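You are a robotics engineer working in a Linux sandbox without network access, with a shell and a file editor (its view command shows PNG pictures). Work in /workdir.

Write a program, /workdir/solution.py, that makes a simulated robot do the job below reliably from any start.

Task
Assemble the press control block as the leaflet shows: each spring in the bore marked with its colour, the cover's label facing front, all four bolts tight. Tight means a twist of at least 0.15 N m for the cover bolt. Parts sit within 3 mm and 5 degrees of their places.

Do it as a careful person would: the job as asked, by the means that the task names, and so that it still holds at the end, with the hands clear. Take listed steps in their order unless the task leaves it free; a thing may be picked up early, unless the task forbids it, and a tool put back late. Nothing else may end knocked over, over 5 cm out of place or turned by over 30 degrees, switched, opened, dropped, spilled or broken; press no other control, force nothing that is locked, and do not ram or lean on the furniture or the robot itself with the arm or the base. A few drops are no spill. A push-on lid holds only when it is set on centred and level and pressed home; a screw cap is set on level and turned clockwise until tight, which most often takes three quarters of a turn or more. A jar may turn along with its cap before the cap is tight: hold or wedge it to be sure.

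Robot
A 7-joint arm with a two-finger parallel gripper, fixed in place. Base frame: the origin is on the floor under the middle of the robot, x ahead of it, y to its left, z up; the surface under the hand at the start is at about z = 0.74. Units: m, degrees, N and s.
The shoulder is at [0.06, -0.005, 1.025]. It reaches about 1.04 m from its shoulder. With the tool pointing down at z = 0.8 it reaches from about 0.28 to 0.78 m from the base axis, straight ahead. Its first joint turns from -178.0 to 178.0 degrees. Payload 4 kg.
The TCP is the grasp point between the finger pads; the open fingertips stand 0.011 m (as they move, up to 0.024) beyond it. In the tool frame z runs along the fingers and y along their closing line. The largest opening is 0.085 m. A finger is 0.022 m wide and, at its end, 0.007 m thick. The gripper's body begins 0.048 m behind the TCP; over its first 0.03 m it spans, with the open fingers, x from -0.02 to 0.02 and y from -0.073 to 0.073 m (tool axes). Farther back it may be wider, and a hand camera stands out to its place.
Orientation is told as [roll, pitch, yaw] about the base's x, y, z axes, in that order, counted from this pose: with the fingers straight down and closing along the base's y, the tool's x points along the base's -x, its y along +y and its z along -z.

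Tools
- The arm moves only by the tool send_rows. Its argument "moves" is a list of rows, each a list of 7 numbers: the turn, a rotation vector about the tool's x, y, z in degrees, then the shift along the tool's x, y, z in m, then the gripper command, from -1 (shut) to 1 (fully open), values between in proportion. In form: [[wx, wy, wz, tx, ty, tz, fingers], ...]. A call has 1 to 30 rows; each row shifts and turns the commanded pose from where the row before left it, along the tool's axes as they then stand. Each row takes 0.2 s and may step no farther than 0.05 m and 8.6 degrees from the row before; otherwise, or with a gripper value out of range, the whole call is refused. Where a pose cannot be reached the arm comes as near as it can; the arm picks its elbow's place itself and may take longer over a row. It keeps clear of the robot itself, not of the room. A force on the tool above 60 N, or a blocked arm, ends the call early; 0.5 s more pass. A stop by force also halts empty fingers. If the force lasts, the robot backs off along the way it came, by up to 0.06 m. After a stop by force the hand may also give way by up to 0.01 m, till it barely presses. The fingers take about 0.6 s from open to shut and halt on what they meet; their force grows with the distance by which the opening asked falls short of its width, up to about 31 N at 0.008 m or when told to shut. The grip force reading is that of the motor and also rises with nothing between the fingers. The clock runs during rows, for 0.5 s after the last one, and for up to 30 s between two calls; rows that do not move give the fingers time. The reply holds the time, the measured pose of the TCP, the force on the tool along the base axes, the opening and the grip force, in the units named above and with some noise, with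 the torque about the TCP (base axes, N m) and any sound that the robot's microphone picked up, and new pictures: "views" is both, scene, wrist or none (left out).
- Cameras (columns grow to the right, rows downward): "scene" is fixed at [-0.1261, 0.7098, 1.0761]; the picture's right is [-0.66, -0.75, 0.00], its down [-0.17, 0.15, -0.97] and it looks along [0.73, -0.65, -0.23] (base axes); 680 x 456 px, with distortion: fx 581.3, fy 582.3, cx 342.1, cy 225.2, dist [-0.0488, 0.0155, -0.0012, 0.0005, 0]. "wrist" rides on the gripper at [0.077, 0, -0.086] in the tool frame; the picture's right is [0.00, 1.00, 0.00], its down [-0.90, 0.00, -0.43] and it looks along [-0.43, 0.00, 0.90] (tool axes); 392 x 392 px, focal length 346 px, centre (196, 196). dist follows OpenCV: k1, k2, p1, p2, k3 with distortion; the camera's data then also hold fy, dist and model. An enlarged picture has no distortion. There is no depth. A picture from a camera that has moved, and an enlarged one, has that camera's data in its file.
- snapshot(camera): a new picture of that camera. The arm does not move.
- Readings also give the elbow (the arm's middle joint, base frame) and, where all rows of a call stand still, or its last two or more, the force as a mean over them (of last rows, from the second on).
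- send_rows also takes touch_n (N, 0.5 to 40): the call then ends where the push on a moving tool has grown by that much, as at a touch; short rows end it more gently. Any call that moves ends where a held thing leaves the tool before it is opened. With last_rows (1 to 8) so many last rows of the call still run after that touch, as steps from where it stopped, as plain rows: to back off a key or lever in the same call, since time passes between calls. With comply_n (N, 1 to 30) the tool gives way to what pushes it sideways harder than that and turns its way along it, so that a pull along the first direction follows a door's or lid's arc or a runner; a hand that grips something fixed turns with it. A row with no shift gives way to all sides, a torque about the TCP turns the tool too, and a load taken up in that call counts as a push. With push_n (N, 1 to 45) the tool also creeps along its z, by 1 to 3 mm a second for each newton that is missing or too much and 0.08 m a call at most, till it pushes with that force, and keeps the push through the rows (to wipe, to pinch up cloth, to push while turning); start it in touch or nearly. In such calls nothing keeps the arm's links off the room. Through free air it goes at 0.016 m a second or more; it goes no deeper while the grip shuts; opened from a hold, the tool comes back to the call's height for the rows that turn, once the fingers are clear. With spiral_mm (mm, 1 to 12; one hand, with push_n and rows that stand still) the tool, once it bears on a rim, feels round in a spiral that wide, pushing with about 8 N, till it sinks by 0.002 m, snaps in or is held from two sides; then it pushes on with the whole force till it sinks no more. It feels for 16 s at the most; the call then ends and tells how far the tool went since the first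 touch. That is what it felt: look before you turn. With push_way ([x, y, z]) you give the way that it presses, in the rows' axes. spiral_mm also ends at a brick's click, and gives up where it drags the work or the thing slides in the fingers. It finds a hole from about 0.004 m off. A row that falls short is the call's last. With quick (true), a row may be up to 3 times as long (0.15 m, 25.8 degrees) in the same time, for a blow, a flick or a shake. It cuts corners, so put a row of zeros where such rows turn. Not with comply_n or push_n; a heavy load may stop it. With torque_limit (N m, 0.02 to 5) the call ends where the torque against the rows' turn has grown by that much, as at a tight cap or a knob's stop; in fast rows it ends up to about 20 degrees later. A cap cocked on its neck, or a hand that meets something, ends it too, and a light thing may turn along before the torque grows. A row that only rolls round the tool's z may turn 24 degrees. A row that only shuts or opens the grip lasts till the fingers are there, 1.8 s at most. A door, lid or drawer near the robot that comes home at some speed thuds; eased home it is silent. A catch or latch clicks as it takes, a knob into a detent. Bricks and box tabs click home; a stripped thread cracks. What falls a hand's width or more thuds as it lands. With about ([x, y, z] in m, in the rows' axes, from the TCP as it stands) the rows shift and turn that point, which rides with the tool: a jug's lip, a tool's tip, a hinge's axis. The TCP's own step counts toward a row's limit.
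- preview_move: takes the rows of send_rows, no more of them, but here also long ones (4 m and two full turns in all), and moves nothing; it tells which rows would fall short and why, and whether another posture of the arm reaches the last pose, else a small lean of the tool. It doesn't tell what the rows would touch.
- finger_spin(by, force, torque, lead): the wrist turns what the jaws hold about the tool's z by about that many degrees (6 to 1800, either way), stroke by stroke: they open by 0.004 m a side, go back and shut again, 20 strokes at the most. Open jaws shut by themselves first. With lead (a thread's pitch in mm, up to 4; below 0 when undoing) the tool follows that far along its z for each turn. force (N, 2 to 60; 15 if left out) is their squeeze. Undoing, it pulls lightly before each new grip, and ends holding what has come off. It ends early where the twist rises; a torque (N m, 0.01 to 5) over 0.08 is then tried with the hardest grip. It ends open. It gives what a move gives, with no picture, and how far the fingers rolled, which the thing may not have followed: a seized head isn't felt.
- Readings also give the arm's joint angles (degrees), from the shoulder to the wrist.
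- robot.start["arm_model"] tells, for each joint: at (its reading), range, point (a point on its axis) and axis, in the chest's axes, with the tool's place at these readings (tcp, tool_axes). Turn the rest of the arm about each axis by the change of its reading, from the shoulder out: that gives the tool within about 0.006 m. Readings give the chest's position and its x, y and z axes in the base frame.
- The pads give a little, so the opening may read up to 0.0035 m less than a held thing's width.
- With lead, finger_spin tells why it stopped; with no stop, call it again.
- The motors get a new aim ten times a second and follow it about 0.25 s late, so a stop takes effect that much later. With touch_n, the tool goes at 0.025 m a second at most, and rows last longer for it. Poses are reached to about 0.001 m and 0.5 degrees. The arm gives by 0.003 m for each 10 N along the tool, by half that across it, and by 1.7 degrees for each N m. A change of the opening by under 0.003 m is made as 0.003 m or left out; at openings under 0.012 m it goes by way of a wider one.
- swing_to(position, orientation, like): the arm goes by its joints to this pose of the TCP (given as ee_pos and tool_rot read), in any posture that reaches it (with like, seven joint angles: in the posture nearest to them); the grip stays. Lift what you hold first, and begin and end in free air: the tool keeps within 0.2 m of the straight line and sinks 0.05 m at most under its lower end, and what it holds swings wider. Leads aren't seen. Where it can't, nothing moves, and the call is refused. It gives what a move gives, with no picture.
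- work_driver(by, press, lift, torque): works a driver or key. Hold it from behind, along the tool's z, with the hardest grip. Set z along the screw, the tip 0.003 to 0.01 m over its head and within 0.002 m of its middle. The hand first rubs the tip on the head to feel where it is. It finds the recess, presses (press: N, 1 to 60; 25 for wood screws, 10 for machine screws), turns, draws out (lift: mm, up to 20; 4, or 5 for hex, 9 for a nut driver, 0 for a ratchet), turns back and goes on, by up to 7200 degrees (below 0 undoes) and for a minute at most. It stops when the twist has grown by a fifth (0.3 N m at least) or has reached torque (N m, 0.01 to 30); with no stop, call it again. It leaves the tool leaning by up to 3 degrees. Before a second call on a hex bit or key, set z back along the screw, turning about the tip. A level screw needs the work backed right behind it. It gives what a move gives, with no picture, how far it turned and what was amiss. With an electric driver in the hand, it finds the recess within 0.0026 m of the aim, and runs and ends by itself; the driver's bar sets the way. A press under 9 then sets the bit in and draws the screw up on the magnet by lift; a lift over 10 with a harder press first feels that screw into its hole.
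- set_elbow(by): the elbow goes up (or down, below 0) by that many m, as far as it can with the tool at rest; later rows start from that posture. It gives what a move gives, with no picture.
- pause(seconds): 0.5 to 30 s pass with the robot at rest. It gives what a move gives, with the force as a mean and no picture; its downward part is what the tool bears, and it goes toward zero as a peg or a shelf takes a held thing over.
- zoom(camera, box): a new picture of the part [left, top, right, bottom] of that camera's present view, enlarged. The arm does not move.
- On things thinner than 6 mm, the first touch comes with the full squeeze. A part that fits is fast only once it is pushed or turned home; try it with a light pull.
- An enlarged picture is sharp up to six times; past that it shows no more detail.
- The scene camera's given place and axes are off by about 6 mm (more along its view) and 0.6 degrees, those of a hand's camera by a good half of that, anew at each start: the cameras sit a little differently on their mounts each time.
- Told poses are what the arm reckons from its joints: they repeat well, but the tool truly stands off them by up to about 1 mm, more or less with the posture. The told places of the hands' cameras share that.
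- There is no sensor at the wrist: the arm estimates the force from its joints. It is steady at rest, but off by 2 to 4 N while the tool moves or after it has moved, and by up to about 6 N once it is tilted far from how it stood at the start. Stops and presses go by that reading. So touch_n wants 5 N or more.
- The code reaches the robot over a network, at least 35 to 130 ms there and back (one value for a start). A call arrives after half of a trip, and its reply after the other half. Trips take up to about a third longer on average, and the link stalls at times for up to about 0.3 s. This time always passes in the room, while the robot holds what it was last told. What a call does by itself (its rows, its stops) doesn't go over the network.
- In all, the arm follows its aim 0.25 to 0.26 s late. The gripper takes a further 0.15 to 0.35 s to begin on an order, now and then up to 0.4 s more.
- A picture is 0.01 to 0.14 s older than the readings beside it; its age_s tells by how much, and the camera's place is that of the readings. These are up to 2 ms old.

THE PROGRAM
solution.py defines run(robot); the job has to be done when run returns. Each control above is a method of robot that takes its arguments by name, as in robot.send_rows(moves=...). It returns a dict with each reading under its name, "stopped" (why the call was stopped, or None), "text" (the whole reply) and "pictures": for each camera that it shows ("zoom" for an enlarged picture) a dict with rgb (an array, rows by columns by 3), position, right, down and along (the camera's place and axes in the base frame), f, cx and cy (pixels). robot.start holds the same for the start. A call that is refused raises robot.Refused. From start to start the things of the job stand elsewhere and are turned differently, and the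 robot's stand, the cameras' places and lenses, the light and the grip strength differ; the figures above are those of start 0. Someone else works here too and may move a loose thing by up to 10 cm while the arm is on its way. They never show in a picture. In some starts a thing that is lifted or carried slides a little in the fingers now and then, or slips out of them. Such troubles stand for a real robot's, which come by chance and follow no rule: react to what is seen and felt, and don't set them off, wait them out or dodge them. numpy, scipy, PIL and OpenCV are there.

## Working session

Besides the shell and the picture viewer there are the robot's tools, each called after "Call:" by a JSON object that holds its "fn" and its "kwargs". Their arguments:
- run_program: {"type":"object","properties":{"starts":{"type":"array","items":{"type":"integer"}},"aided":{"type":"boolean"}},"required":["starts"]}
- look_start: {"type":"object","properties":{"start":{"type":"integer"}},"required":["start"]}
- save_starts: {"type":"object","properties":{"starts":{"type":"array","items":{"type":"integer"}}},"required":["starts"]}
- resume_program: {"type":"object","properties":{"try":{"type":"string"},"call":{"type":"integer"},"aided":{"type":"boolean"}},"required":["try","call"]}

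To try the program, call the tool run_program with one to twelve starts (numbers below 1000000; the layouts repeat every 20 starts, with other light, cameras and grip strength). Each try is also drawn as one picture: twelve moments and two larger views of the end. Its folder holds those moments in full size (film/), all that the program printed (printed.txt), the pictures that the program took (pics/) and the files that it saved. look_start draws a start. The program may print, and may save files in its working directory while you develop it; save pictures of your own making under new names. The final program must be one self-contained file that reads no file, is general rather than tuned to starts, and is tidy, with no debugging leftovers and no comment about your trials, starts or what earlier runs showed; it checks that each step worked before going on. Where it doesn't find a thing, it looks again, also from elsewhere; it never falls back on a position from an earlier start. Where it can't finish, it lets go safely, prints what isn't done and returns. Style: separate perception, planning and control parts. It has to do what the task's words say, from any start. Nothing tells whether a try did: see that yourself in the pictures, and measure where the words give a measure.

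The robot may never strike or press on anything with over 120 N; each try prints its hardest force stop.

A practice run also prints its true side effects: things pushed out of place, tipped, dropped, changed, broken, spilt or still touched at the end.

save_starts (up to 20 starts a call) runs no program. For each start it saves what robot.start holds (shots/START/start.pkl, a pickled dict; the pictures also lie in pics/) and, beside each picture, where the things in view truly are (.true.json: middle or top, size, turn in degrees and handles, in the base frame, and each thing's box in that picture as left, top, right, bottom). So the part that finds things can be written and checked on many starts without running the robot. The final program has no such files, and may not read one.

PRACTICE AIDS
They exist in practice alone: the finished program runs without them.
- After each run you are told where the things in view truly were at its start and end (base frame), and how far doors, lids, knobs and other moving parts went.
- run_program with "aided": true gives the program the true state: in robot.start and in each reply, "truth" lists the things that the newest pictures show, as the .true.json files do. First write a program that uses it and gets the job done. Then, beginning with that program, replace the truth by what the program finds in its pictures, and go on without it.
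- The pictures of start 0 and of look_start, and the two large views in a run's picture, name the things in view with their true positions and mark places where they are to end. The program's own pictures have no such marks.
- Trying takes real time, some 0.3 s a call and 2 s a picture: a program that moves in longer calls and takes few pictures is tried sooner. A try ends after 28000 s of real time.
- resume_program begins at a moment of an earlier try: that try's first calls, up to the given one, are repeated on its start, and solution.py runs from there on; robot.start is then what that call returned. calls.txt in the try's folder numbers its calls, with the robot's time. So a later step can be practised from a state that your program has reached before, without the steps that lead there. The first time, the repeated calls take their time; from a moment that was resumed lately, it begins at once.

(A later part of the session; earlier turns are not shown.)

```bash
cd /workdir; cat src/i_job.py
```

```text
# ======================================================================================
# The job
# ======================================================================================

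TOUCH = 7.0
CREEP_STEP = 1.5 * MM
STROKE, MOST_STROKES = 240.0, 9
FIRM_TORQUE, CORNER_RISE = 0.35, 0.5 * MM
NUDGES = np.array([(x, y, 0) for x, y in ((0, 0), (-1.3, 0), (1.3, 0), (0, 1.3), (0, -1.3), (0, 0),
                                          (-2.6, 0), (2.6, 0))]) * MM
MOST_PROUD = 3.5 * MM
ATTEMPTS = 7


class Job:
    """Leads the arm through the leaflet's steps, and checks each of them."""

    def __init__(self, robot):
        self.arm = Arm(robot)
        self.bench = None
        self.held = None
        self.stale = False

    # ---- Moving about ----

    def spheres(self):
        hand = hand_spheres(round(self.arm.opening, 3))
        return np.vstack([hand, self.held.held_spheres]) if self.held else hand

    def travel(self, goal):
        if self.arm.twisted and not self.held:
            self.rise()
        *way, _ = plan_route(self.bench, self.arm.pose, goal, self.spheres())
        if way:
            self.arm.move(*way)
            self.arm.raise_elbow()
        self.arm.move(goal, rest=1)
        self.arm.settle(goal, tolerance=4 * MM)

    def view_from(self, pose):
        self.travel(pose)
        return self.arm.look()

    def rise(self):
        """Go up, over the leaflet's height."""
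        self.arm.move(*climb(self.arm.pose, NOMINAL_TABLE + 0.2, 0.62))
        self.arm.move(*climb(self.arm.pose, NOMINAL_TABLE + 0.36, 0.55))
        self.arm.untwist()
        self.arm.raise_elbow()

    # ---- Handling ----

    def lower(self, pose, touch=TOUCH, creep=0.0):
        """From straight over the pose, feel down to it; tells how far over it the tool stopped.

        It creeps for the first stretch, so that a touch there doesn't shift the load in the fingers.
        """
        start = self.arm.place[2]
        self.arm.settle(pose.at_height(start))
        heights = np.arange(start - CREEP_STEP, max(start - creep, pose.place[2]), -CREEP_STEP)
        if self.arm.move(*map(pose.at_height, heights), pose, touch_n=touch):
            return self.arm.place[2] - pose.place[2]
        return 0.0

    def take(self, grasp):
        """Come down on the thing with the fingers on either side of it, and grip it."""
        short = self.lower(grasp.pose)
        if short > 2.5 * MM:
            self.bench.blocked.append(grasp.pose)
            raise Trouble("the fingers met something on their way down")
        self.arm.settle(grasp.pose.moved(UP * (short + MM) * (short != 0)), tolerance=0.5 * MM)
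        if not self.arm.grasp(grasp.width, grasp.play):
            self.arm.open_to(grasp.width + 2 * grasp.gap)
            raise Trouble("the fingers did not close on it")
        self.held = grasp
        trace("took", width=self.arm.opening * 1000, short=short / MM)

    def let_go(self):
        held, self.held = self.held, None
        self.arm.open_to(held.width + 2 * RELEASE_GAP)

    def set_down(self, pose):
        """Put what the hand holds down at the pose, and lift the hand clear of it."""
        self.travel(pose.moved(UP * 0.03))
        short = self.lower(pose)
        trace("set down", short=short / MM)
        self.let_go()
        self.arm.move(self.arm.pose.moved(turn_z(pose.heading) @ turn_x(pose.cant) @ UP * 0.04))

    # ---- Finding things ----

    def search_block(self):
        self.rise()
        for pose in search_poses():
            self.arm.move(*sweep(self.arm.pose, pose), rest=1)
            view = self.arm.look()
            colour = table_colour(view)
            if colour is not None:
                self.arm.optics.table_rgb = view.table_rgb = colour
                if block := find_block(view, NOMINAL_TABLE + BLOCK_SIZE[2]):
                    return block
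        raise Trouble("the block is not to be seen")

    def find_block_again(self):
        """Look round the block's last place, and take on the place where it is now."""
        bench, block = self.bench, self.bench.block
        spots = [(0, 0), (-0.1, 0.1), (-0.1, -0.1), (0, 0.18), (0, -0.18), (0.1, 0)]
        poses = [overview(block.point(x + MARK_X, y), 0.36) for x, y in spots]
        for pose in with_room(bench, poses, self.spheres()):
            view = self.view_from(pose)
            found = block_under_cover(view, block) if bench.covered else find_block(view, block.origin[2])
            if found and found.bore_y == block.bore_y:
                trace("block", moved=(found.origin - block.origin) / MM, yaw=found.yaw - block.yaw)
                bench.block = replace(found, yaw=block.yaw + wrap(found.yaw - block.yaw))
                return True
        return False

    def sight_block(self, view):
        """Correct the block's place by its marks in the view; tells whether they were there."""
        block = self.bench.block
        marks = sight_marks(view, block, reach=3.5 * MM)
        if marks:
            shift = np.mean([place - block.mark(colour) for colour, place in marks.items()], axis=0)
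            trace("marks", n=len(marks), shift=shift / MM)
            block.origin = block.origin + shift
        return bool(marks)

    def survey_views(self):
        views = []
        for pose in survey_poses(self.bench.block):
            self.arm.move(*sweep(self.arm.pose, pose), rest=1)
            views.append(self.arm.look())
        self.arm.untwist()
        return views

    def explore(self):
        """Find the block, learn the camera's mount from it and take stock of the table."""
        self.bench = Bench(self.search_block())
        views = self.survey_views()
        self.bench.leaflet = find_leaflet(Chart(views, self.bench.block))
        poses = with_room(self.bench, calibration_poses(self.bench.block), self.spheres())
        result = calibrate([self.view_from(pose) for pose in poses], self.bench.block)
        if len(poses) < 4 or not result:
            raise Trouble("the sightings of the block disagree")
        self.arm.optics.mount, self.bench.block = result
        for view in views:
            view.set_mount(self.arm.optics.mount)
        self.bench = survey_bench(Chart(views, self.bench.block), self.bench)
        self.stale = False
        trace("stock", [(p.kind.name, np.round(p.top[:2], 3).tolist()) for p in self.bench.parts])

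    def survey_again(self):
        """Take stock anew. Parts that are no longer where they were are searched for."""
        self.rise()
        self.arm.open_to(FULL_OPENING)
        self.find_block_again()
        self.rise()
        chart, before = Chart(self.survey_views(), self.bench.block), self.bench.parts
        self.bench = bench = survey_bench(chart, self.bench)
        seen = bench.parts
        bench.parts = [part for part in before if part.tilt == 0 and among(part, seen)]
        trace("stock", len(bench.parts), [(p.kind.name, np.round(p.top[:2], 3).tolist()) for p in seen if not among(p, bench.parts)])
        for kind in bench.missing():
            leads = [part.top for part in seen + before if part.kind is kind and not among(part, bench.parts)]
            for lead in leads + find_leads(chart, bench, kind):
                if kind in bench.missing():
                    self.retrieve(kind, lead)
        for seat in bolt_seats() if bench.covered else assembly_seats(bench.block):
            if (seat.kind in bench.missing() and seat not in bench.filled
                    and self.is_seated(seat.kind, seat.top(bench.block))):
                bench.filled.append(seat)
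        self.stale = False

    def examine(self, kind, near, again=True):
        """Look at the place from several sides; gives the part of this kind that is there, if any."""
        views = []
        self.arm.fingers = self.arm.finger_command(FULL_OPENING)
        for pose in close_views(self.bench, near):
            self.travel(pose)
            views.append(self.arm.look_closely(near, 0.03 + kind.length / 2))
        part = identify(views, self.bench, kind, near) if len(views) > 1 else None
        trace("EXAM", kind.name, views=len(views), near=near * 1000, **(dict(mid=part.middle * 1000, tilt=part.tilt, az=bearing(part.axis)) if part else {}))
        if not part or among(part, self.bench.parts):
            return None
        off_centre = part.tilt > 0 and flat_distance(part.middle, near) > 0.025
        return self.examine(kind, part.middle, again=False) if off_centre and again else part

    def retrieve(self, kind, near):
        """If a stray part is near that place, stand it where it can be taken, and list it."""
        for _ in range(4):
            part = self.examine(kind, near)
            if not part:
                return
            ready = part.tilt == 0 and any(grasps_of(self.bench, part))
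            plan = None if ready else plan_righting(self.bench, part)
            if not plan:
                return self.bench.parts.append(part)
            grasp, release = plan
            trace("righting", lean=grasp.pose.lean, roll=roll_of(grasp.pose), width=grasp.width / MM, down=release.lean, to=release.place * 1000)
            self.arm.fingers = self.arm.finger_command(grasp.width + 2 * grasp.gap)
            self.travel(grasp.pose.moved(UP * (part.solid.frame.origin[2] - part.lowest + 0.012)))
            self.take(grasp)
            self.set_down(release)
            near = carried(part, grasp.pose, release).middle

    # ---- The round parts ----

    def find_part(self, part, pose):
        """Pin the part down from the pose, or else from straight above."""
        self.travel(pose)
        top = locate_part(self.arm.look_closely(part.top, part.kind.radius + 0.012), part, 9 * MM)
        if top is None:
            for above in with_room(self.bench, [overview(part.top, 0.24)], self.spheres()):
                self.travel(above)
                top = locate_part(self.arm.look_closely(part.top, 0.035), part, 0.014)
        if top is None:
            self.bench.parts.remove(part)
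            raise Trouble(f"the {part.kind.name} is not where it was")
        part.top = top

    def fetch(self, seat):
        kind, bench = seat.kind, self.bench
        width = 2 * kind.radius
        standing = [part for part in bench.parts if part.kind is kind and part.tilt == 0]
        in_the_way = [part for part in standing if bench.block.solid.beside(part.top) < 0]
        plan = plan_transfer(bench, seat, in_the_way) or plan_transfer(bench, seat, standing)
        if not plan:
            raise Trouble(f"no {kind.name} is seen where the fingers have room")
        part, heading, grip = plan
        self.arm.fingers = self.arm.finger_command(width + 2 * FINGER_GAP)
        self.find_part(part, look_pose(bench, part, heading, grip))
        _, heading, grip = plan_transfer(bench, seat, [part]) or plan
        trace("plan", seat.name, lean=grip.lean, roll=heading - natural_heading(part.top), top=part.top * 1000)
        self.travel(look_pose(bench, part, heading, grip))
        bench.parts.remove(part)
        self.take(Grasp(grip.pose(part.top, heading), width, part.spheres, grip=grip))

    def aim(self, seat):
        """Bring the held part over its hole; gives the heading, and where its top is when it is let go."""
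        kind, held = seat.kind, self.held
        for _ in range(3):
            block = self.bench.block
            placing = plan_placing(self.bench, seat, held.grip)
            if not placing:
                raise Trouble("the fingers have no room at its seat")
            heading, drop, _ = placing
            self.travel(held.grip.pose(seat.hover(block), heading))
            mouth = block.point(*seat.hole, kind.mouth)
            if kind is BOLT:
                seen = locate_hole(self.arm.look_closely(mouth, 0.012), mouth, COVER_HOLE_RADIUS)
                if seen is not None:
                    block.origin = block.origin + seen - mouth
                    return heading, seat.top(block) + UP * drop
            else:
                mark = min(map(block.mark, COLOURS), key=lambda mark: flat_distance(mark, mouth)
                           + (not in_sight(self.arm.pose, held.width, mark, MARK_RADIUS)))
                view = self.arm.look_closely([mouth, mark], 0.012)
                trace("HAND", kind.name, top=held.grip.top(self.arm.pose) * 1000, heading=heading)
                if self.sight_block(view) or self.sight_block(self.arm.look()):
                    return heading, seat.top(block) + UP * drop + play_of_seat(view, seat, block)
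            if not self.find_block_again():
                break
        raise Trouble("its hole is not to be seen")

    def insert(self, seat):
        """Feel the held part into its hole and let it go there."""
        kind, grip = seat.kind, self.held.grip
        for nudge in NUDGES:
            heading, top = self.aim(seat)
            top = top + turn_z(heading) @ nudge
            entering = self.bench.block.origin[2] + kind.mouth + kind.length
            self.arm.move(grip.pose(np.r_[top[:2], entering + 0.011], heading), rest=1)
            short = self.lower(grip.pose(top, heading), creep=0.011 + LEAST_ENTRY)
            entry = entering - grip.top(self.arm.pose)[2]
            trace("insert", short=short / MM, entry=entry / MM, force=self.arm.reply["ft_force"])
            if entry > LEAST_ENTRY - 1.5 * MM:
                return self.let_go()
            self.arm.move(self.arm.pose.moved(UP * 0.015))
        raise Trouble("it does not go into its hole")

    def is_seated(self, kind, top):
        """Look from aslant whether a part of this kind has its top at that place."""
        self.travel(top_grip(FULL_OPENING / 2, -0.05, 0).pose(top, self.arm.pose.heading))
        height = proudness(self.arm.look_closely(top, kind.radius + 0.014), kind, top)
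        trace("SEAT", kind.name, top=top * 1000)
        return height is not None and height < MOST_PROUD

    def press_home(self, kind, top):
        """Press on a part in its hole with the shut fingertips; tells whether it is felt at its height."""
        pose = top_grip(0, 0, 0).pose(top, self.arm.pose.heading)
        self.travel(pose.moved(UP * (kind.mouth + kind.length - kind.seated + 0.01)))
        self.arm.open_to(0)
        short = self.lower(pose.moved(-UP * 2 * MOST_PROUD), touch=1.5 * TOUCH)
        trace("pressed", short=short / MM)
        self.arm.move(self.arm.pose.moved(UP * 0.02))
        self.arm.open_to(FULL_OPENING / 2)
        return abs(short - 2 * MOST_PROUD) < 2.5 * MM

    def fit_part(self, seat):
        if seat in self.bench.filled:
            return
        self.fetch(seat)
        self.insert(seat)
        place = seat.kind, seat.top(self.bench.block)
        if not (self.is_seated(*place) or self.press_home(*place) or self.is_seated(*place)):
            raise Trouble("it does not sit in its place")
        self.bench.filled.append(seat)

    # ---- The cover ----

    def take_fallen_cover(self, grasp):
        self.arm.fingers = self.arm.finger_command(grasp.width + 2 * grasp.gap)
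        self.travel(grasp.pose.moved(UP * 0.045))
        self.bench.cover = None
        self.take(grasp)

    def lay_cover_flat(self, grasp, release, cover):
        """Take the cover from where it lies askew or awkwardly, and lay it on free table."""
        trace("laying", lean=grasp.pose.lean, roll=roll_of(grasp.pose), to=cover.origin * 1000, cant=release.cant)
        self.take_fallen_cover(grasp)
        self.set_down(release)
        self.bench.cover = cover

    def turn_cover_over(self, grasp, poses, cover):
        """Lift the cover by one end until it hangs, and lay it on free table the other way up."""
        trace("swinging", lean=grasp.pose.lean, roll=roll_of(grasp.pose), to=cover.origin * 1000, yaw=cover.yaw)
        self.take_fallen_cover(grasp)
        self.held = hanging(grasp)
        self.arm.move(self.held.pose, step=0.012, rest=2)
        self.travel(poses[0].moved(UP * 0.03))
        short = self.lower(poses[0].moved(-UP * 0.01)) - 0.01
        trace("foot", short=short / MM, grip=self.arm.reply["gripper_force"])
        lifts = np.linspace(short, 0, len(poses))
        self.arm.move(*(pose.moved(UP * lift) for pose, lift in zip(poses, lifts)), step=0.012)
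        trace("laid", force=self.arm.reply["ft_force"])
        self.let_go()
        self.arm.move(self.arm.pose.moved(UP * 0.04))
        self.bench.cover = cover

    def push_cover(self, start, end):
        trace("pushing", start=start.place * 1000, end=end.place * 1000, lean=start.lean)
        self.arm.fingers = self.arm.finger_command(PUSHING_WIDTH)
        self.travel(start.moved(UP * 0.04))
        if self.lower(start) < 2.5 * MM:
            self.arm.move(end, touch_n=3 * TOUCH)
        self.arm.move(self.arm.pose.toward(start, 0.1).moved(UP * 0.04))

    def read_label(self):
        """Turn the cover's frame so that the label is on its front; tells whether it is right side up."""
        cover, seen = self.bench.cover, []
        self.arm.fingers = self.arm.finger_command(FULL_OPENING)
        for pose in side_views(self.bench, cover):
            direction = bearing(pose.axes @ CAMERA_ALONG)
            if any(abs(wrap(direction - other)) < 50 for other in seen):
                continue
            seen.append(direction)
            view = self.view_from(pose)
            cover = locate_cover(view, cover, 0.012)
            if not cover:
                raise Trouble("the cover is not where it was")
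            evidence, upright = label_evidence([view], cover), not shows_pockets(view, cover)
            trace("label", evidence=evidence, upright=upright)
            if abs(evidence) > 0.15 or not upright:
                self.bench.cover = Frame(np.r_[cover.origin[:2], self.bench.block.table + COVER_SIZE[2]],
                                         wrap(cover.yaw + 180 * (evidence < 0)))
                return upright
        raise Trouble("the cover's label is not to be seen")

    def ready_cover(self):
        """See that the cover lies flat, right side up and with room for the fingers; gives its grip."""
        bench = self.bench
        if not bench.cover:
            raise Trouble("the cover is not to be seen")
        for _ in range(3):
            level = not isinstance(bench.cover, Slant)
            upside_down = level and not self.read_label()
            if plan := level and not upside_down and plan_cover(bench):
                return plan
            if plan := upside_down and plan_turning_over(bench):
                self.turn_cover_over(*plan)
            elif plan := plan_laying_flat(bench):
                self.lay_cover_flat(*plan)
            elif plan := plan_pushing(bench):
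                self.push_cover(*plan)
                raise Trouble("the cover had to be pushed into the open")
        raise Trouble("the cover lies where the fingers have no room")

    def fetch_cover(self):
        """Take the cover; gives the tool's heading from the cover's yaw."""
        grip, turn, gap = self.ready_cover()
        cover = self.bench.cover
        self.arm.fingers = self.arm.finger_command(COVER_SIZE[0] + 2 * gap)
        view = self.view_from(unwound(grip.pose(cover.origin + UP * 0.06, cover.yaw + turn)))
        cover = locate_cover(view, cover, 6 * MM)
        if not cover:
            raise Trouble("the cover is not where it was")
        cover.origin[2] = self.bench.block.table + COVER_SIZE[2]
        pose = unwound(grip.pose(cover.origin, cover.yaw + turn))
        self.arm.move(pose.moved(UP * 0.035))
        self.bench.cover = None
        self.take(Grasp(pose, COVER_SIZE[0], cover_spheres(cover), gap, grip))
        return turn

    def fit_cover(self):
        turn = self.fetch_cover()
        bench, planned = self.bench, self.held.grip
        beside = unwound(planned.pose(bench.cover_seat.point(0.032, 0, 0.036), bench.block.yaw + turn))
        view = self.view_from(beside)
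        trace("HAND", "cover", top=planned.top(self.arm.pose) * 1000, heading=beside.heading)
        grip = measure_grip(view, self.arm.pose, planned, cover_outline().placed(np.zeros(3), turn_z(90)))
        if not grip or abs(grip.lean - planned.lean) > 6:
            raise Trouble("it has shifted in the fingers")
        if not self.sight_block(view):
            raise Trouble("the block is not where it was")
        for nudge in NUDGES:
            pose = grip.pose(bench.cover_seat.origin + turn_z(beside.heading) @ nudge - UP * MM, beside.heading)
            self.arm.move(pose.moved(UP * 0.036), rest=1)
            short = self.lower(pose, touch=1.5 * TOUCH)
            trace("cover on", short=short / MM, force=self.arm.reply["ft_force"])
            if short < 4 * MM:
                break
            self.arm.move(pose.moved(UP * 0.036))
        else:
            raise Trouble("it does not go on")
        self.let_go()
        self.arm.move(self.arm.pose.moved(UP * 0.06), rest=1)
        cover = locate_cover(self.arm.look(), bench.cover_seat, 4 * MM)
        if not cover or np.linalg.norm(cover.origin - bench.cover_seat.origin) > 2.8 * MM:
            raise Trouble("it does not sit in its place")
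        bench.covered = True

    # ---- The bolts ----

    def twist(self, pose, by):
        """Take the bolt's head at the pose and turn it clockwise; tells whether it then stands firm.

        The shut fingers ride over the corners of a head that stands, and are forced apart by them.
        That takes over 0.2 N m, and their opening shows it better than the arm's torque reading.
        """
        self.arm.roll(self.arm.pose.heading - pose.heading)
        self.arm.settle(pose, tolerance=0.5 * MM)
        if not self.arm.grasp(2 * BOLT.radius, play=MM):
            raise Trouble("the fingers did not close on its head")
        resisted = self.arm.roll(by, torque_limit=FIRM_TORQUE)
        turned = pose.heading - self.arm.pose.heading
        openings = []
        for _ in range(3):
            self.arm.roll(20)
            openings.append(self.arm.opening)
        trace("stroke", resisted, turned=turned, w=np.array(openings) / MM, grip=self.arm.reply["gripper_force"], f=self.arm.reply["ft_force"], q=self.arm.reply["joint angles"][6])
        self.arm.open_to(2 * (BOLT.radius + FINGER_GAP))
        return np.ptp(openings) > CORNER_RISE

    def tighten(self, seat):
        """Run the bolt down in long strokes, until it stands firm twice in a row."""
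        width, bolt = 2 * BOLT.radius, Part(BOLT, seat.top(self.bench.block))
        self.arm.fingers = self.arm.finger_command(width + 2 * FINGER_GAP)
        self.travel(overview(bolt.top, 0.19))
        top = locate_part(self.arm.look_closely(bolt.top, 0.02), bolt, 4 * MM)
        if top is None:
            raise Trouble("the bolt is not where it was")
        head = top - UP * BOLT_THREAD
        pose = top_grip(width, BOLT.grip_depth - 2 * MM, 0).pose(head, natural_heading(head))
        self.travel(pose.moved(UP * 0.02))
        if self.lower(pose) > MM:
            raise Trouble("the fingers met something on their way down")
        wound, nearly = (replace(pose, heading=pose.heading + by) for by in (STROKE / 2 + 30, 60))
        if not any(self.twist(wound, STROKE) and self.twist(nearly, 20) for _ in range(MOST_STROKES)):
            raise Trouble("it does not come tight")
        self.arm.move(self.arm.pose.moved(UP * 0.02))
        if not self.is_seated(BOLT, head):
            raise Trouble("its head is not down on the cover")

    # ---- The whole ----

    def attempt(self, name, step, *arguments):
        """Do the step; after a trouble, put the load back, look at the bench anew and try again."""
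        for _ in range(ATTEMPTS):
            try:
                if self.held:
                    self.set_down(self.held.pose)
                if self.stale and step != self.explore:
                    self.survey_again()
                step(*arguments)
                return True
            except Trouble as trouble:
                print(f"{name}: {trouble}")
                self.stale = True
                if isinstance(trouble, Dropped):
                    self.held = None
        return False

    def withdraw(self):
        """Let go of what is still held, as low as can be, and take the hand clear."""
        with suppress(Trouble):
            if self.held:
                self.set_down(self.held.pose)
        with suppress(Trouble):
            if self.held:
                self.arm.move(self.arm.pose.at_height(self.bench.block.table), touch_n=TOUCH)
                self.let_go()
        with suppress(Trouble):
            self.rise()

    def steps(self):
        return ([(seat.name, self.fit_part, seat) for seat in assembly_seats(self.bench.block)]
                + [("cover", self.fit_cover)]
                + [(seat.name, self.fit_part, seat) for seat in bolt_seats()]
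                + [(f"tightening {seat.name}", self.tighten, seat) for seat in bolt_seats()])

    def run(self):
        if not self.attempt("survey", self.explore):
            self.withdraw()
            return print("Not done: the block was not found, so nothing is assembled.")
        steps = self.steps()
        while steps and self.attempt(*steps[0]):
            steps.pop(0)
        self.withdraw()
        print("Not done: " + ", ".join(step[0] for step in steps) if steps else "The block is assembled.")


def run(robot):
    Job(robot).run()
```

```bash
cd /workdir; cat src/e_stray.py; cat src/e_close.py
```

```text
# ---- Parts that have fallen or have been moved ----

NEUTRAL_SHADE = 0.35
FAINT_STREAK = 0.8
FLAT_BONUS = 0.06


def find_leads(chart, bench, kind, most=5):
    """Places that show the kind's look where no known thing accounts for it, the likeliest first."""
    body = bench.bodies()[-1 if bench.covered else 0]
    bases = [(0, None), (RACK_SIZES[:, 2].mean(), bench.racks),
             (body.frame.origin[2] - chart.table, [body])][:1 if kind.look == "grey" else 3]
    scores = {}
    for (base, supports), rise in product(bases, (kind.foot_radius, kind.length)):
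        hiding = bench.lookalikes(kind, chart.table + base)
        score = chart.spots(kind.look, base + rise, kind.foot_radius, hiding)
        beside = np.ones_like(score)
        for solid in supports or []:
            chart.erase(beside, solid, 5 * MM)
        for solid in hiding:
            chart.erase(score, solid.footprint if solid is bench.leaflet else solid, MM)
        scores[base + rise] = score if supports is None else score * (1 - beside)
    leads = []
    while len(leads) < most:
        height = max(scores, key=lambda height: scores[height].max())
        _, best, _, cell = cv2.minMaxLoc(scores[height])
        if best < 0.2:
            break
        leads.append(chart.place(cell, height))
        trace("lead", kind.name, best=best, at=leads[-1] * 1000)
        for score in scores.values():
            chart.erase(score, Prism(Frame(leads[-1], 0)), 0.025)
    if kind.look == "grey" and not bench.covered:   # on the block's top it shows only from close by
        leads += [bench.block.point(0, y, kind.length / 2) for y in (0.075, 0.025, -0.025, -0.075)]
    return leads


def silhouette_probes(kind):
    """Points in and around a part's silhouette, and how much each counts.

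    Each row holds the way along the axis, the way across it, the end's bulge, the way past the
    end, and the weights of the kind's look and of streaks along the axis.
    """
    half = kind.length / 2
    flanks = [(half - depth, side * (share * kind.radius_at(depth) + out * MM), 0, 0, look / 16, streak / 16)
              for depth in np.linspace(2 * MM, kind.length - 2 * MM, 8) for side in (1, -1)
              for share, out, look, streak in ((0.3, 0, 0, 0.25), (1, -3.5, 0.25, 0.2), (1, -1.3, 0.4, 0.4),
                                               (1, 1.3, -0.4, -0.35), (1, 3.5, -0.25, -0.2))]
    ends = [(end * half, across * radius, end * radius, end * out * MM, look / 6, streak / 6)
            for end, radius in ((1, kind.radius), (-1, kind.foot_radius)) for across in (-0.4, 0, 0.4)
            for out, look, streak in ((-1.8, 0.35, 0.2), (0, 0, -0.4), (1.3, -0.2, 0), (3.5, -0.15, -0.1))]
    return np.array(flanks + ends, float)


def silhouette_scores(views, images, probes, racks, middles, axes):
    """For each placing of a part: how much more the inside of its outline is like it than the outside."""
    along, across, bulge, past, look, streak = probes.T
    spine = middles[:, None] + along[:, None] * axes[:, None]
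    sunk = np.any([rack.distance(spine) < 0 for rack in racks], axis=0)
    total = 0
    for view, image in zip(views, images):
        rays = unit(middles - view.place)
        side = unit(np.cross(axes, rays) + 1e-9)
        ahead = past + bulge * np.abs(np.sum(axes * rays, axis=1, keepdims=True))
        points = spine + across[:, None] * side[:, None] + ahead[..., None] * np.cross(rays, side)[:, None]
        shown, cosine, sine = np.moveaxis(view.sample(image, points), -1, 0)
        twice = 2 * np.arctan2(*(view.project(middles + MM * axes) - view.project(middles)).T[::-1])
        total += (np.where(sunk, 0.4 * (look > 0) - NEUTRAL_SHADE, shown) @ look
                  + cosine @ streak * np.cos(twice) + sine @ streak * np.sin(twice))
    return total / len(views)


def cue_masks(view, bench, kind, near):
    """Where the view can show a part by its look, and where by its streaks: on the steel block."""
    by_look, off_block = view.clear.copy(), np.ones_like(view.clear)
    for solid in bench.lookalikes(kind, near[2]):
        view.blot(by_look, solid.corners(bench.block.table, MM))
    if kind.look == "grey":
        view.blot(off_block, Prism(bench.block, BLOCK_SIZE[:2] / 2 - 2 * MM).corners(bench.block.origin[2]))
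    return by_look, view.clear * (1 - off_block)


def cue_image(view, masks, kind, near):
    """How much the view shows of the kind's look, then the cosine and sine of twice its streaks' way."""
    pixel = view.pixel_size(near) / MM
    x, y = view.gradients
    weight = masks[1] / ((x * x + y * y).sum(axis=-1) + (FAINT_STREAK * pixel) ** 2)
    image = np.dstack([masks[0] * (view.shade(kind.look) - NEUTRAL_SHADE),
                       weight * (y * y - x * x).sum(axis=-1), weight * (-2 * x * y).sum(axis=-1)])
    return cv2.GaussianBlur(image, (0, 0), 0.7 / pixel)


def overlaps(kind, solids, middles, axes):
    """For each placing of a part: how deep it would stick in one of the solids."""
    spheres = Part(kind, UP * kind.length / 2).spheres
    centres = middles[:, None] + spheres[:, 2:3] * axes[:, None]
    return np.max([np.zeros(len(middles))] + [(spheres[:, 3] - solid.distance(centres)).max(axis=1)
                                              for solid in solids], axis=0)


def fit_silhouette(score_of, kind, seeds, floor, flat):
    """The best-scoring part, by random search from the seeds: flat on the floor, or anyhow over it."""
    random = np.random.default_rng(0)
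    middles = random.choice(seeds, 2000 if flat else 6000)
    axes = random.normal(size=middles.shape)
    lying = Part(kind, UP, turn_y(kind.lying_tilt) @ UP).resting(floor)
    for spread in 4 * MM * 0.72 ** np.arange(9):
        if flat:
            axes = unit(axes * (1, 1, 0)) * lying.axis[0] + UP * lying.axis[2]
            middles[:, 2] = lying.middle[2]
        axes = unit(axes)
        reach = kind.length / 2 * np.abs(axes[:, 2]) + kind.foot_radius * np.hypot(*axes[:, :2].T)
        scores = score_of(middles, axes) - 0.05 * np.maximum(floor - MM + reach - middles[:, 2], 0) / MM
        best = np.argsort(-scores)[:40]
        middle, axis, score = middles[best[0]], axes[best[0]], scores[best[0]]
        middles, axes = np.repeat(middles[best], 40, axis=0), np.repeat(axes[best], 40, axis=0)
        middles = middles + random.normal(0, spread, middles.shape)
        axes = axes + random.normal(0, 1.5 * spread / kind.length, axes.shape)
        axes[::4] *= -1
        middles[0], axes[0] = middle, axis
    return score, Part(kind, middle + axis * kind.length / 2, axis)


def likely_places(views, images, near, floor):
    """Places around `near` at which all views show something like a part."""
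    ticks = np.arange(-0.04, 0.041, 2 * MM)
    grid = near + np.array(list(product(ticks, ticks, ticks)))
    grid = grid[grid[:, 2] > floor + 3 * MM]
    seen = [view.sample(cv2.GaussianBlur(image, (0, 0), 1.5 * MM / view.pixel_size(near)), grid)
            for view, image in zip(views, images)]
    seen = [cues[:, 0] + np.hypot(*cues[:, 1:].T) for cues in seen]
    filled = (np.min(seen, axis=0) + np.median(seen, axis=0)) / 2
    return grid[filled > max(filled.max() / 2, 0.05)]


def find_fallen(views, bench, kind, near):
    """The part that lies or leans around that place, by its silhouette; None if there is none."""
    masks, table = [cue_masks(view, bench, kind, near) for view in views], bench.block.table
    images = [cue_image(view, mask, kind, near) for view, mask in zip(views, masks)]
    seeds, probes = likely_places(views, images, near, table), silhouette_probes(kind)
    if not len(seeds):
        return None
    solids = [solid for solid in bench.bodies() + bench.small_things() if solid.distance(near) < 0.08]

    def score_of(middles, axes):
        return (silhouette_scores(views, images, probes, bench.racks, middles, axes)
                - 0.02 * np.clip(overlaps(kind, solids, middles, axes) / MM - 0.5, 0, 8))

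    best, part = fit_silhouette(score_of, kind, seeds, table, flat=False)
    trace("free", kind.name, score=best, tilt=part.tilt, mid=part.middle * 1000)
    for level in bench.levels(kind, part.middle):
        score, flat = fit_silhouette(score_of, kind, seeds, level, flat=True)
        trace("flat", kind.name, score=score, level=level * 1000)
        if score + FLAT_BONUS > best:
            best, part = score + FLAT_BONUS, flat
    probes[:, 4] *= (probes[:, 4] > 0) - NEUTRAL_SHADE
    in_view = silhouette_scores(views, [np.maximum(*pair)[..., None] * np.float32((1, 0, 0)) for pair in masks],
                                probes, [], part.middle[None], part.axis[None])[0]
    trace("fallen", best=best, in_view=in_view)
    return part if best > 0.42 * max(in_view, 0.7) else None


def find_standing(views, bench, kind, near):
    """The part that stands near that place on its foot or on its top, by the rings on its end."""
    best, part = 0.58, None
    for level, rings in product(bench.levels(kind, near), filter(None, (kind.rings, kind.foot_rings))):
        outline = ring_outline(rings)
        rough = views[0].on_level(views[0].project(near), level + kind.length)
        end, _ = locate(views[0], outline, rough, 0.045)
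        places, shares = zip(*(locate(view, outline, end, 2.5 * MM) for view in views))
        score = np.mean(shares) - 0.15 * max(np.max(np.linalg.norm(places - end, axis=1)) / MM - 1, 0)
        trace("standing", kind.name, level=level * 1000, share=score, foot=rings is not kind.rings, look=any(shows_look(view, kind, end) for view in views))
        if score > best and any(shows_look(view, kind, end) for view in views):
            best = score
            part = Part(kind, end) if rings is kind.rings else Part(kind, end - UP * kind.length, -UP)
    return part


def ribbing(view, part):
    """How sharply the flank changes along the axis where the part should have its grooves."""
    depths = np.arange(*part.kind.ribbed, 0.25 * MM)
    side = unit(np.cross(part.axis, view.place - part.middle))
    turns = np.linspace(-0.7, 0.7, 15)[:, None]
    around = part.kind.radius * (np.cos(turns) * np.cross(side, part.axis) + np.sin(turns) * side)
    flank = part.top - depths[:, None, None] * part.axis + around
    brightness = np.log(view.sample(view.relative, flank).mean(axis=-1) + 0.05)
    return np.sort(np.abs(brightness[3:] - brightness[:-3]).mean(axis=1))[-len(depths) // 4:].mean()


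def identify(views, bench, kind, near):
    """The part of this kind that the close views show near that place; None if there is none."""
    part = find_standing(views, bench, kind, near)
    if part and not any(solid.distance(part.middle) < 0 for solid in bench.small_things()):
        return part
    part = find_fallen(views, bench, kind, near)
    if part and kind.ribbed:
        trace("ribs", a=[ribbing(view, part) for view in views], b=[ribbing(view, part.reversed()) for view in views])
        return max(part, part.reversed(), key=lambda way: sum(ribbing(view, way) for view in views))
    return part.reversed() if part and kind.ends_alike and part.tilt > 90 else part


# ---- Close looks ----

SURE_FIT = 0.5


def ring_outline(rings):
    return joined(arc(radius, (0, 0, z), count=36) for radius, z in rings)


def shows_look(view, kind, top):
    """Whether an end of a part at that place has the kind's look."""
    return view.sample(view.shade(kind.look), top + arc(0.75 * kind.radius).points).mean() > 0.3


def locate_part(view, part, reach):
    """The part's top, if the part stands within `reach` of where it was last seen."""
    kind = part.kind
    top, share = locate(view, ring_outline(kind.rings), part.top, reach)
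    painted = kind.look not in COLOURS or shows_look(view, kind, top)
    trace("locate", kind.name, share=share, moved=(top - part.top) / MM, painted=painted)
    return top if share > SURE_FIT and painted else None


def proudness(view, kind, top):
    """How far over that place a part in its hole has its top; None if none is seen there."""
    if kind in SPRINGS.values():
        coil, above = (view.sample(view.shade(kind.look), top + arc(4.6 * MM).points + UP * z).mean()
                       for z in (-2 * MM, 0.025))
        trace("seated", kind.name, coil=coil, above=above)
        return 0.0 if coil > 0.35 and above < 0.2 else None
    outline, ray = ring_outline(kind.rings), view.place - top
    step, beside = 1.5 * view.pixel_size(top), unit(np.cross(UP, ray))
    shifts = np.array([beside * aside + UP * z for aside in np.arange(-1.5 * MM, 1.6 * MM, step)
                       for z in np.arange(-5 * MM, 0.016, 1.5 * step)])
    rough = shifts[np.argmax(shift_scores(view, outline.placed(top), shifts))]
    shift, share = fit_outline([view], lambda shift: outline.placed(top + shift),
                               rough, (0.3 * MM, 0.3 * MM, 2 * MM))
    height = shift[2] - ray[2] * (shift[:2] @ ray[:2]) / (ray[:2] @ ray[:2])    # on the hole's axis
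    trace("seated", kind.name, share=share, height=height / MM, slope=ray[2] / np.hypot(*ray[:2]))
    return height if share > SURE_FIT else None


def locate_cover(view, cover, reach):
    """The cover's frame, if it lies level within `reach` of the given one."""
    outline = cover_outline()
    outline = outline.only(view.sample(
        view.clear, outline.placed(cover.origin, turn_z(cover.yaw)).points) > 0.9)
    if len(outline.points) < 40:
        return None
    shifts = level_shifts(reach, 1.5 * view.pixel_size(cover.origin))
    yaws = cover.yaw + np.arange(-2.5, 2.6, 0.5)
    scores = [shift_scores(view, outline.placed(cover.origin, turn_z(yaw)), shifts) for yaw in yaws]
    yaw, shift = np.unravel_index(np.argmax(scores), np.shape(scores))
    values, share = fit_outline([view], lambda v: outline.placed(v[:3], turn_z(v[3])),
                                (*cover.origin + shifts[shift], yaws[yaw]), (MM, MM, 2 * MM, 1))
    trace("cover", share=share, moved=(values[:3] - cover.origin) / MM, yaw=values[3] - cover.yaw)
    return Frame(values[:3], values[3]) if share > SURE_FIT else None


def shows_pockets(view, cover):
    """Whether the level cover shows the pockets of its underside."""
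    rims = joined(arc(POCKET_RADIUS, (0, y, 0)) for y in (-BORE_PITCH, 0, BORE_PITCH))
    return share_on_edges(view, rims.placed(cover.origin, cover.axes)) > 0.4


def block_under_cover(view, block):
    """The block, from the cover that lies on it; None if unseen."""
    level = block.origin[2] + COVER_SIZE[2]
    mask = (cv2.blur(view.shade("blue") * view.clear, (3, 3)) > 0.6).astype(np.uint8)
    for rim in cv2.findContours(mask, cv2.RETR_EXTERNAL, cv2.CHAIN_APPROX_SIMPLE)[0]:
        points = view.on_level(rim[:, 0], level)[:, :2].astype(np.float32)
        middle, (across, along), angle = cv2.minAreaRect(points)
        if across > along:
            across, along, angle = along, across, angle + 90
        if np.all(np.abs(np.array([across, along]) - COVER_SIZE[:2]) < 0.02):
            yaw = block.yaw + wrap(2 * (angle - block.yaw)) / 2
            cover = locate_cover(view, Frame(np.r_[middle, level], yaw), 0.012)
            if cover and abs(cover.origin[2] - level) < 0.012:
                return replace(block, origin=np.r_[cover.origin[:2], block.origin[2]], yaw=cover.yaw)
    return None


def locate_hole(view, near, radius):
    """The mouth of a hole of that radius near that place, if it is seen."""
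    mouth, share = locate(view, arc(radius), near, 3 * MM)
    trace("hole", share=share, moved=(mouth - near) / MM)
    return mouth if share > SURE_FIT else None


def play_of_seat(view, seat, block):
    """How far off its bore's axis the poppet stands that is to take a spring; zero for other seats."""
    mouth = block.point(*seat.hole, seat.kind.mouth)
    if seat.kind in SPRINGS.values():
        seen, share = locate(view, ring_outline(POPPET.rings), mouth, 1.5 * MM)
        trace("mouth", share=share, moved=(seen - mouth) / MM)
        if share > SURE_FIT:
            return seen - mouth
    return np.zeros(3)


def measure_grip(view, pose, grip, outline):
    """How the thing with that outline now sits in the hand; None if it isn't seen there.

    It can only slide in the plane of the pads and tilt about their closing line.
    """
    top, axes = grip.top(pose), turn_z(pose.heading)
    outline = outline.only(view.sample(view.clear, outline.placed(top, axes).points) > 0.9)

    def placed(values):
        return outline.placed(top + axes @ values[:3], axes @ turn_y(pose.lean - grip.lean + values[3]))

    shifts = np.array(list(product(np.arange(-3, 3.1, 0.5), (-0.4, 0, 0.4), np.arange(-10, 2, 0.5)))) * MM
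    tilts = np.arange(-8, 8.1, 0.5)
    scores = [shift_scores(view, placed((0, 0, 0, tilt)), shifts @ axes.T) for tilt in tilts]
    tilt, shift = np.unravel_index(np.argmax(scores), np.shape(scores))
    values, share = fit_outline([view], placed, (*shifts[shift], tilts[tilt]), (0.5 * MM, MM, MM, 1))
    trace("grip", share=share, shift=values[:3] / MM, tilt=values[3])
    if share < SURE_FIT:
        return None
    lean = grip.lean - values[3]
    return Grip(lean, turn_y(lean - pose.lean) @ ((top - pose.place) @ axes + values[:3]))
```

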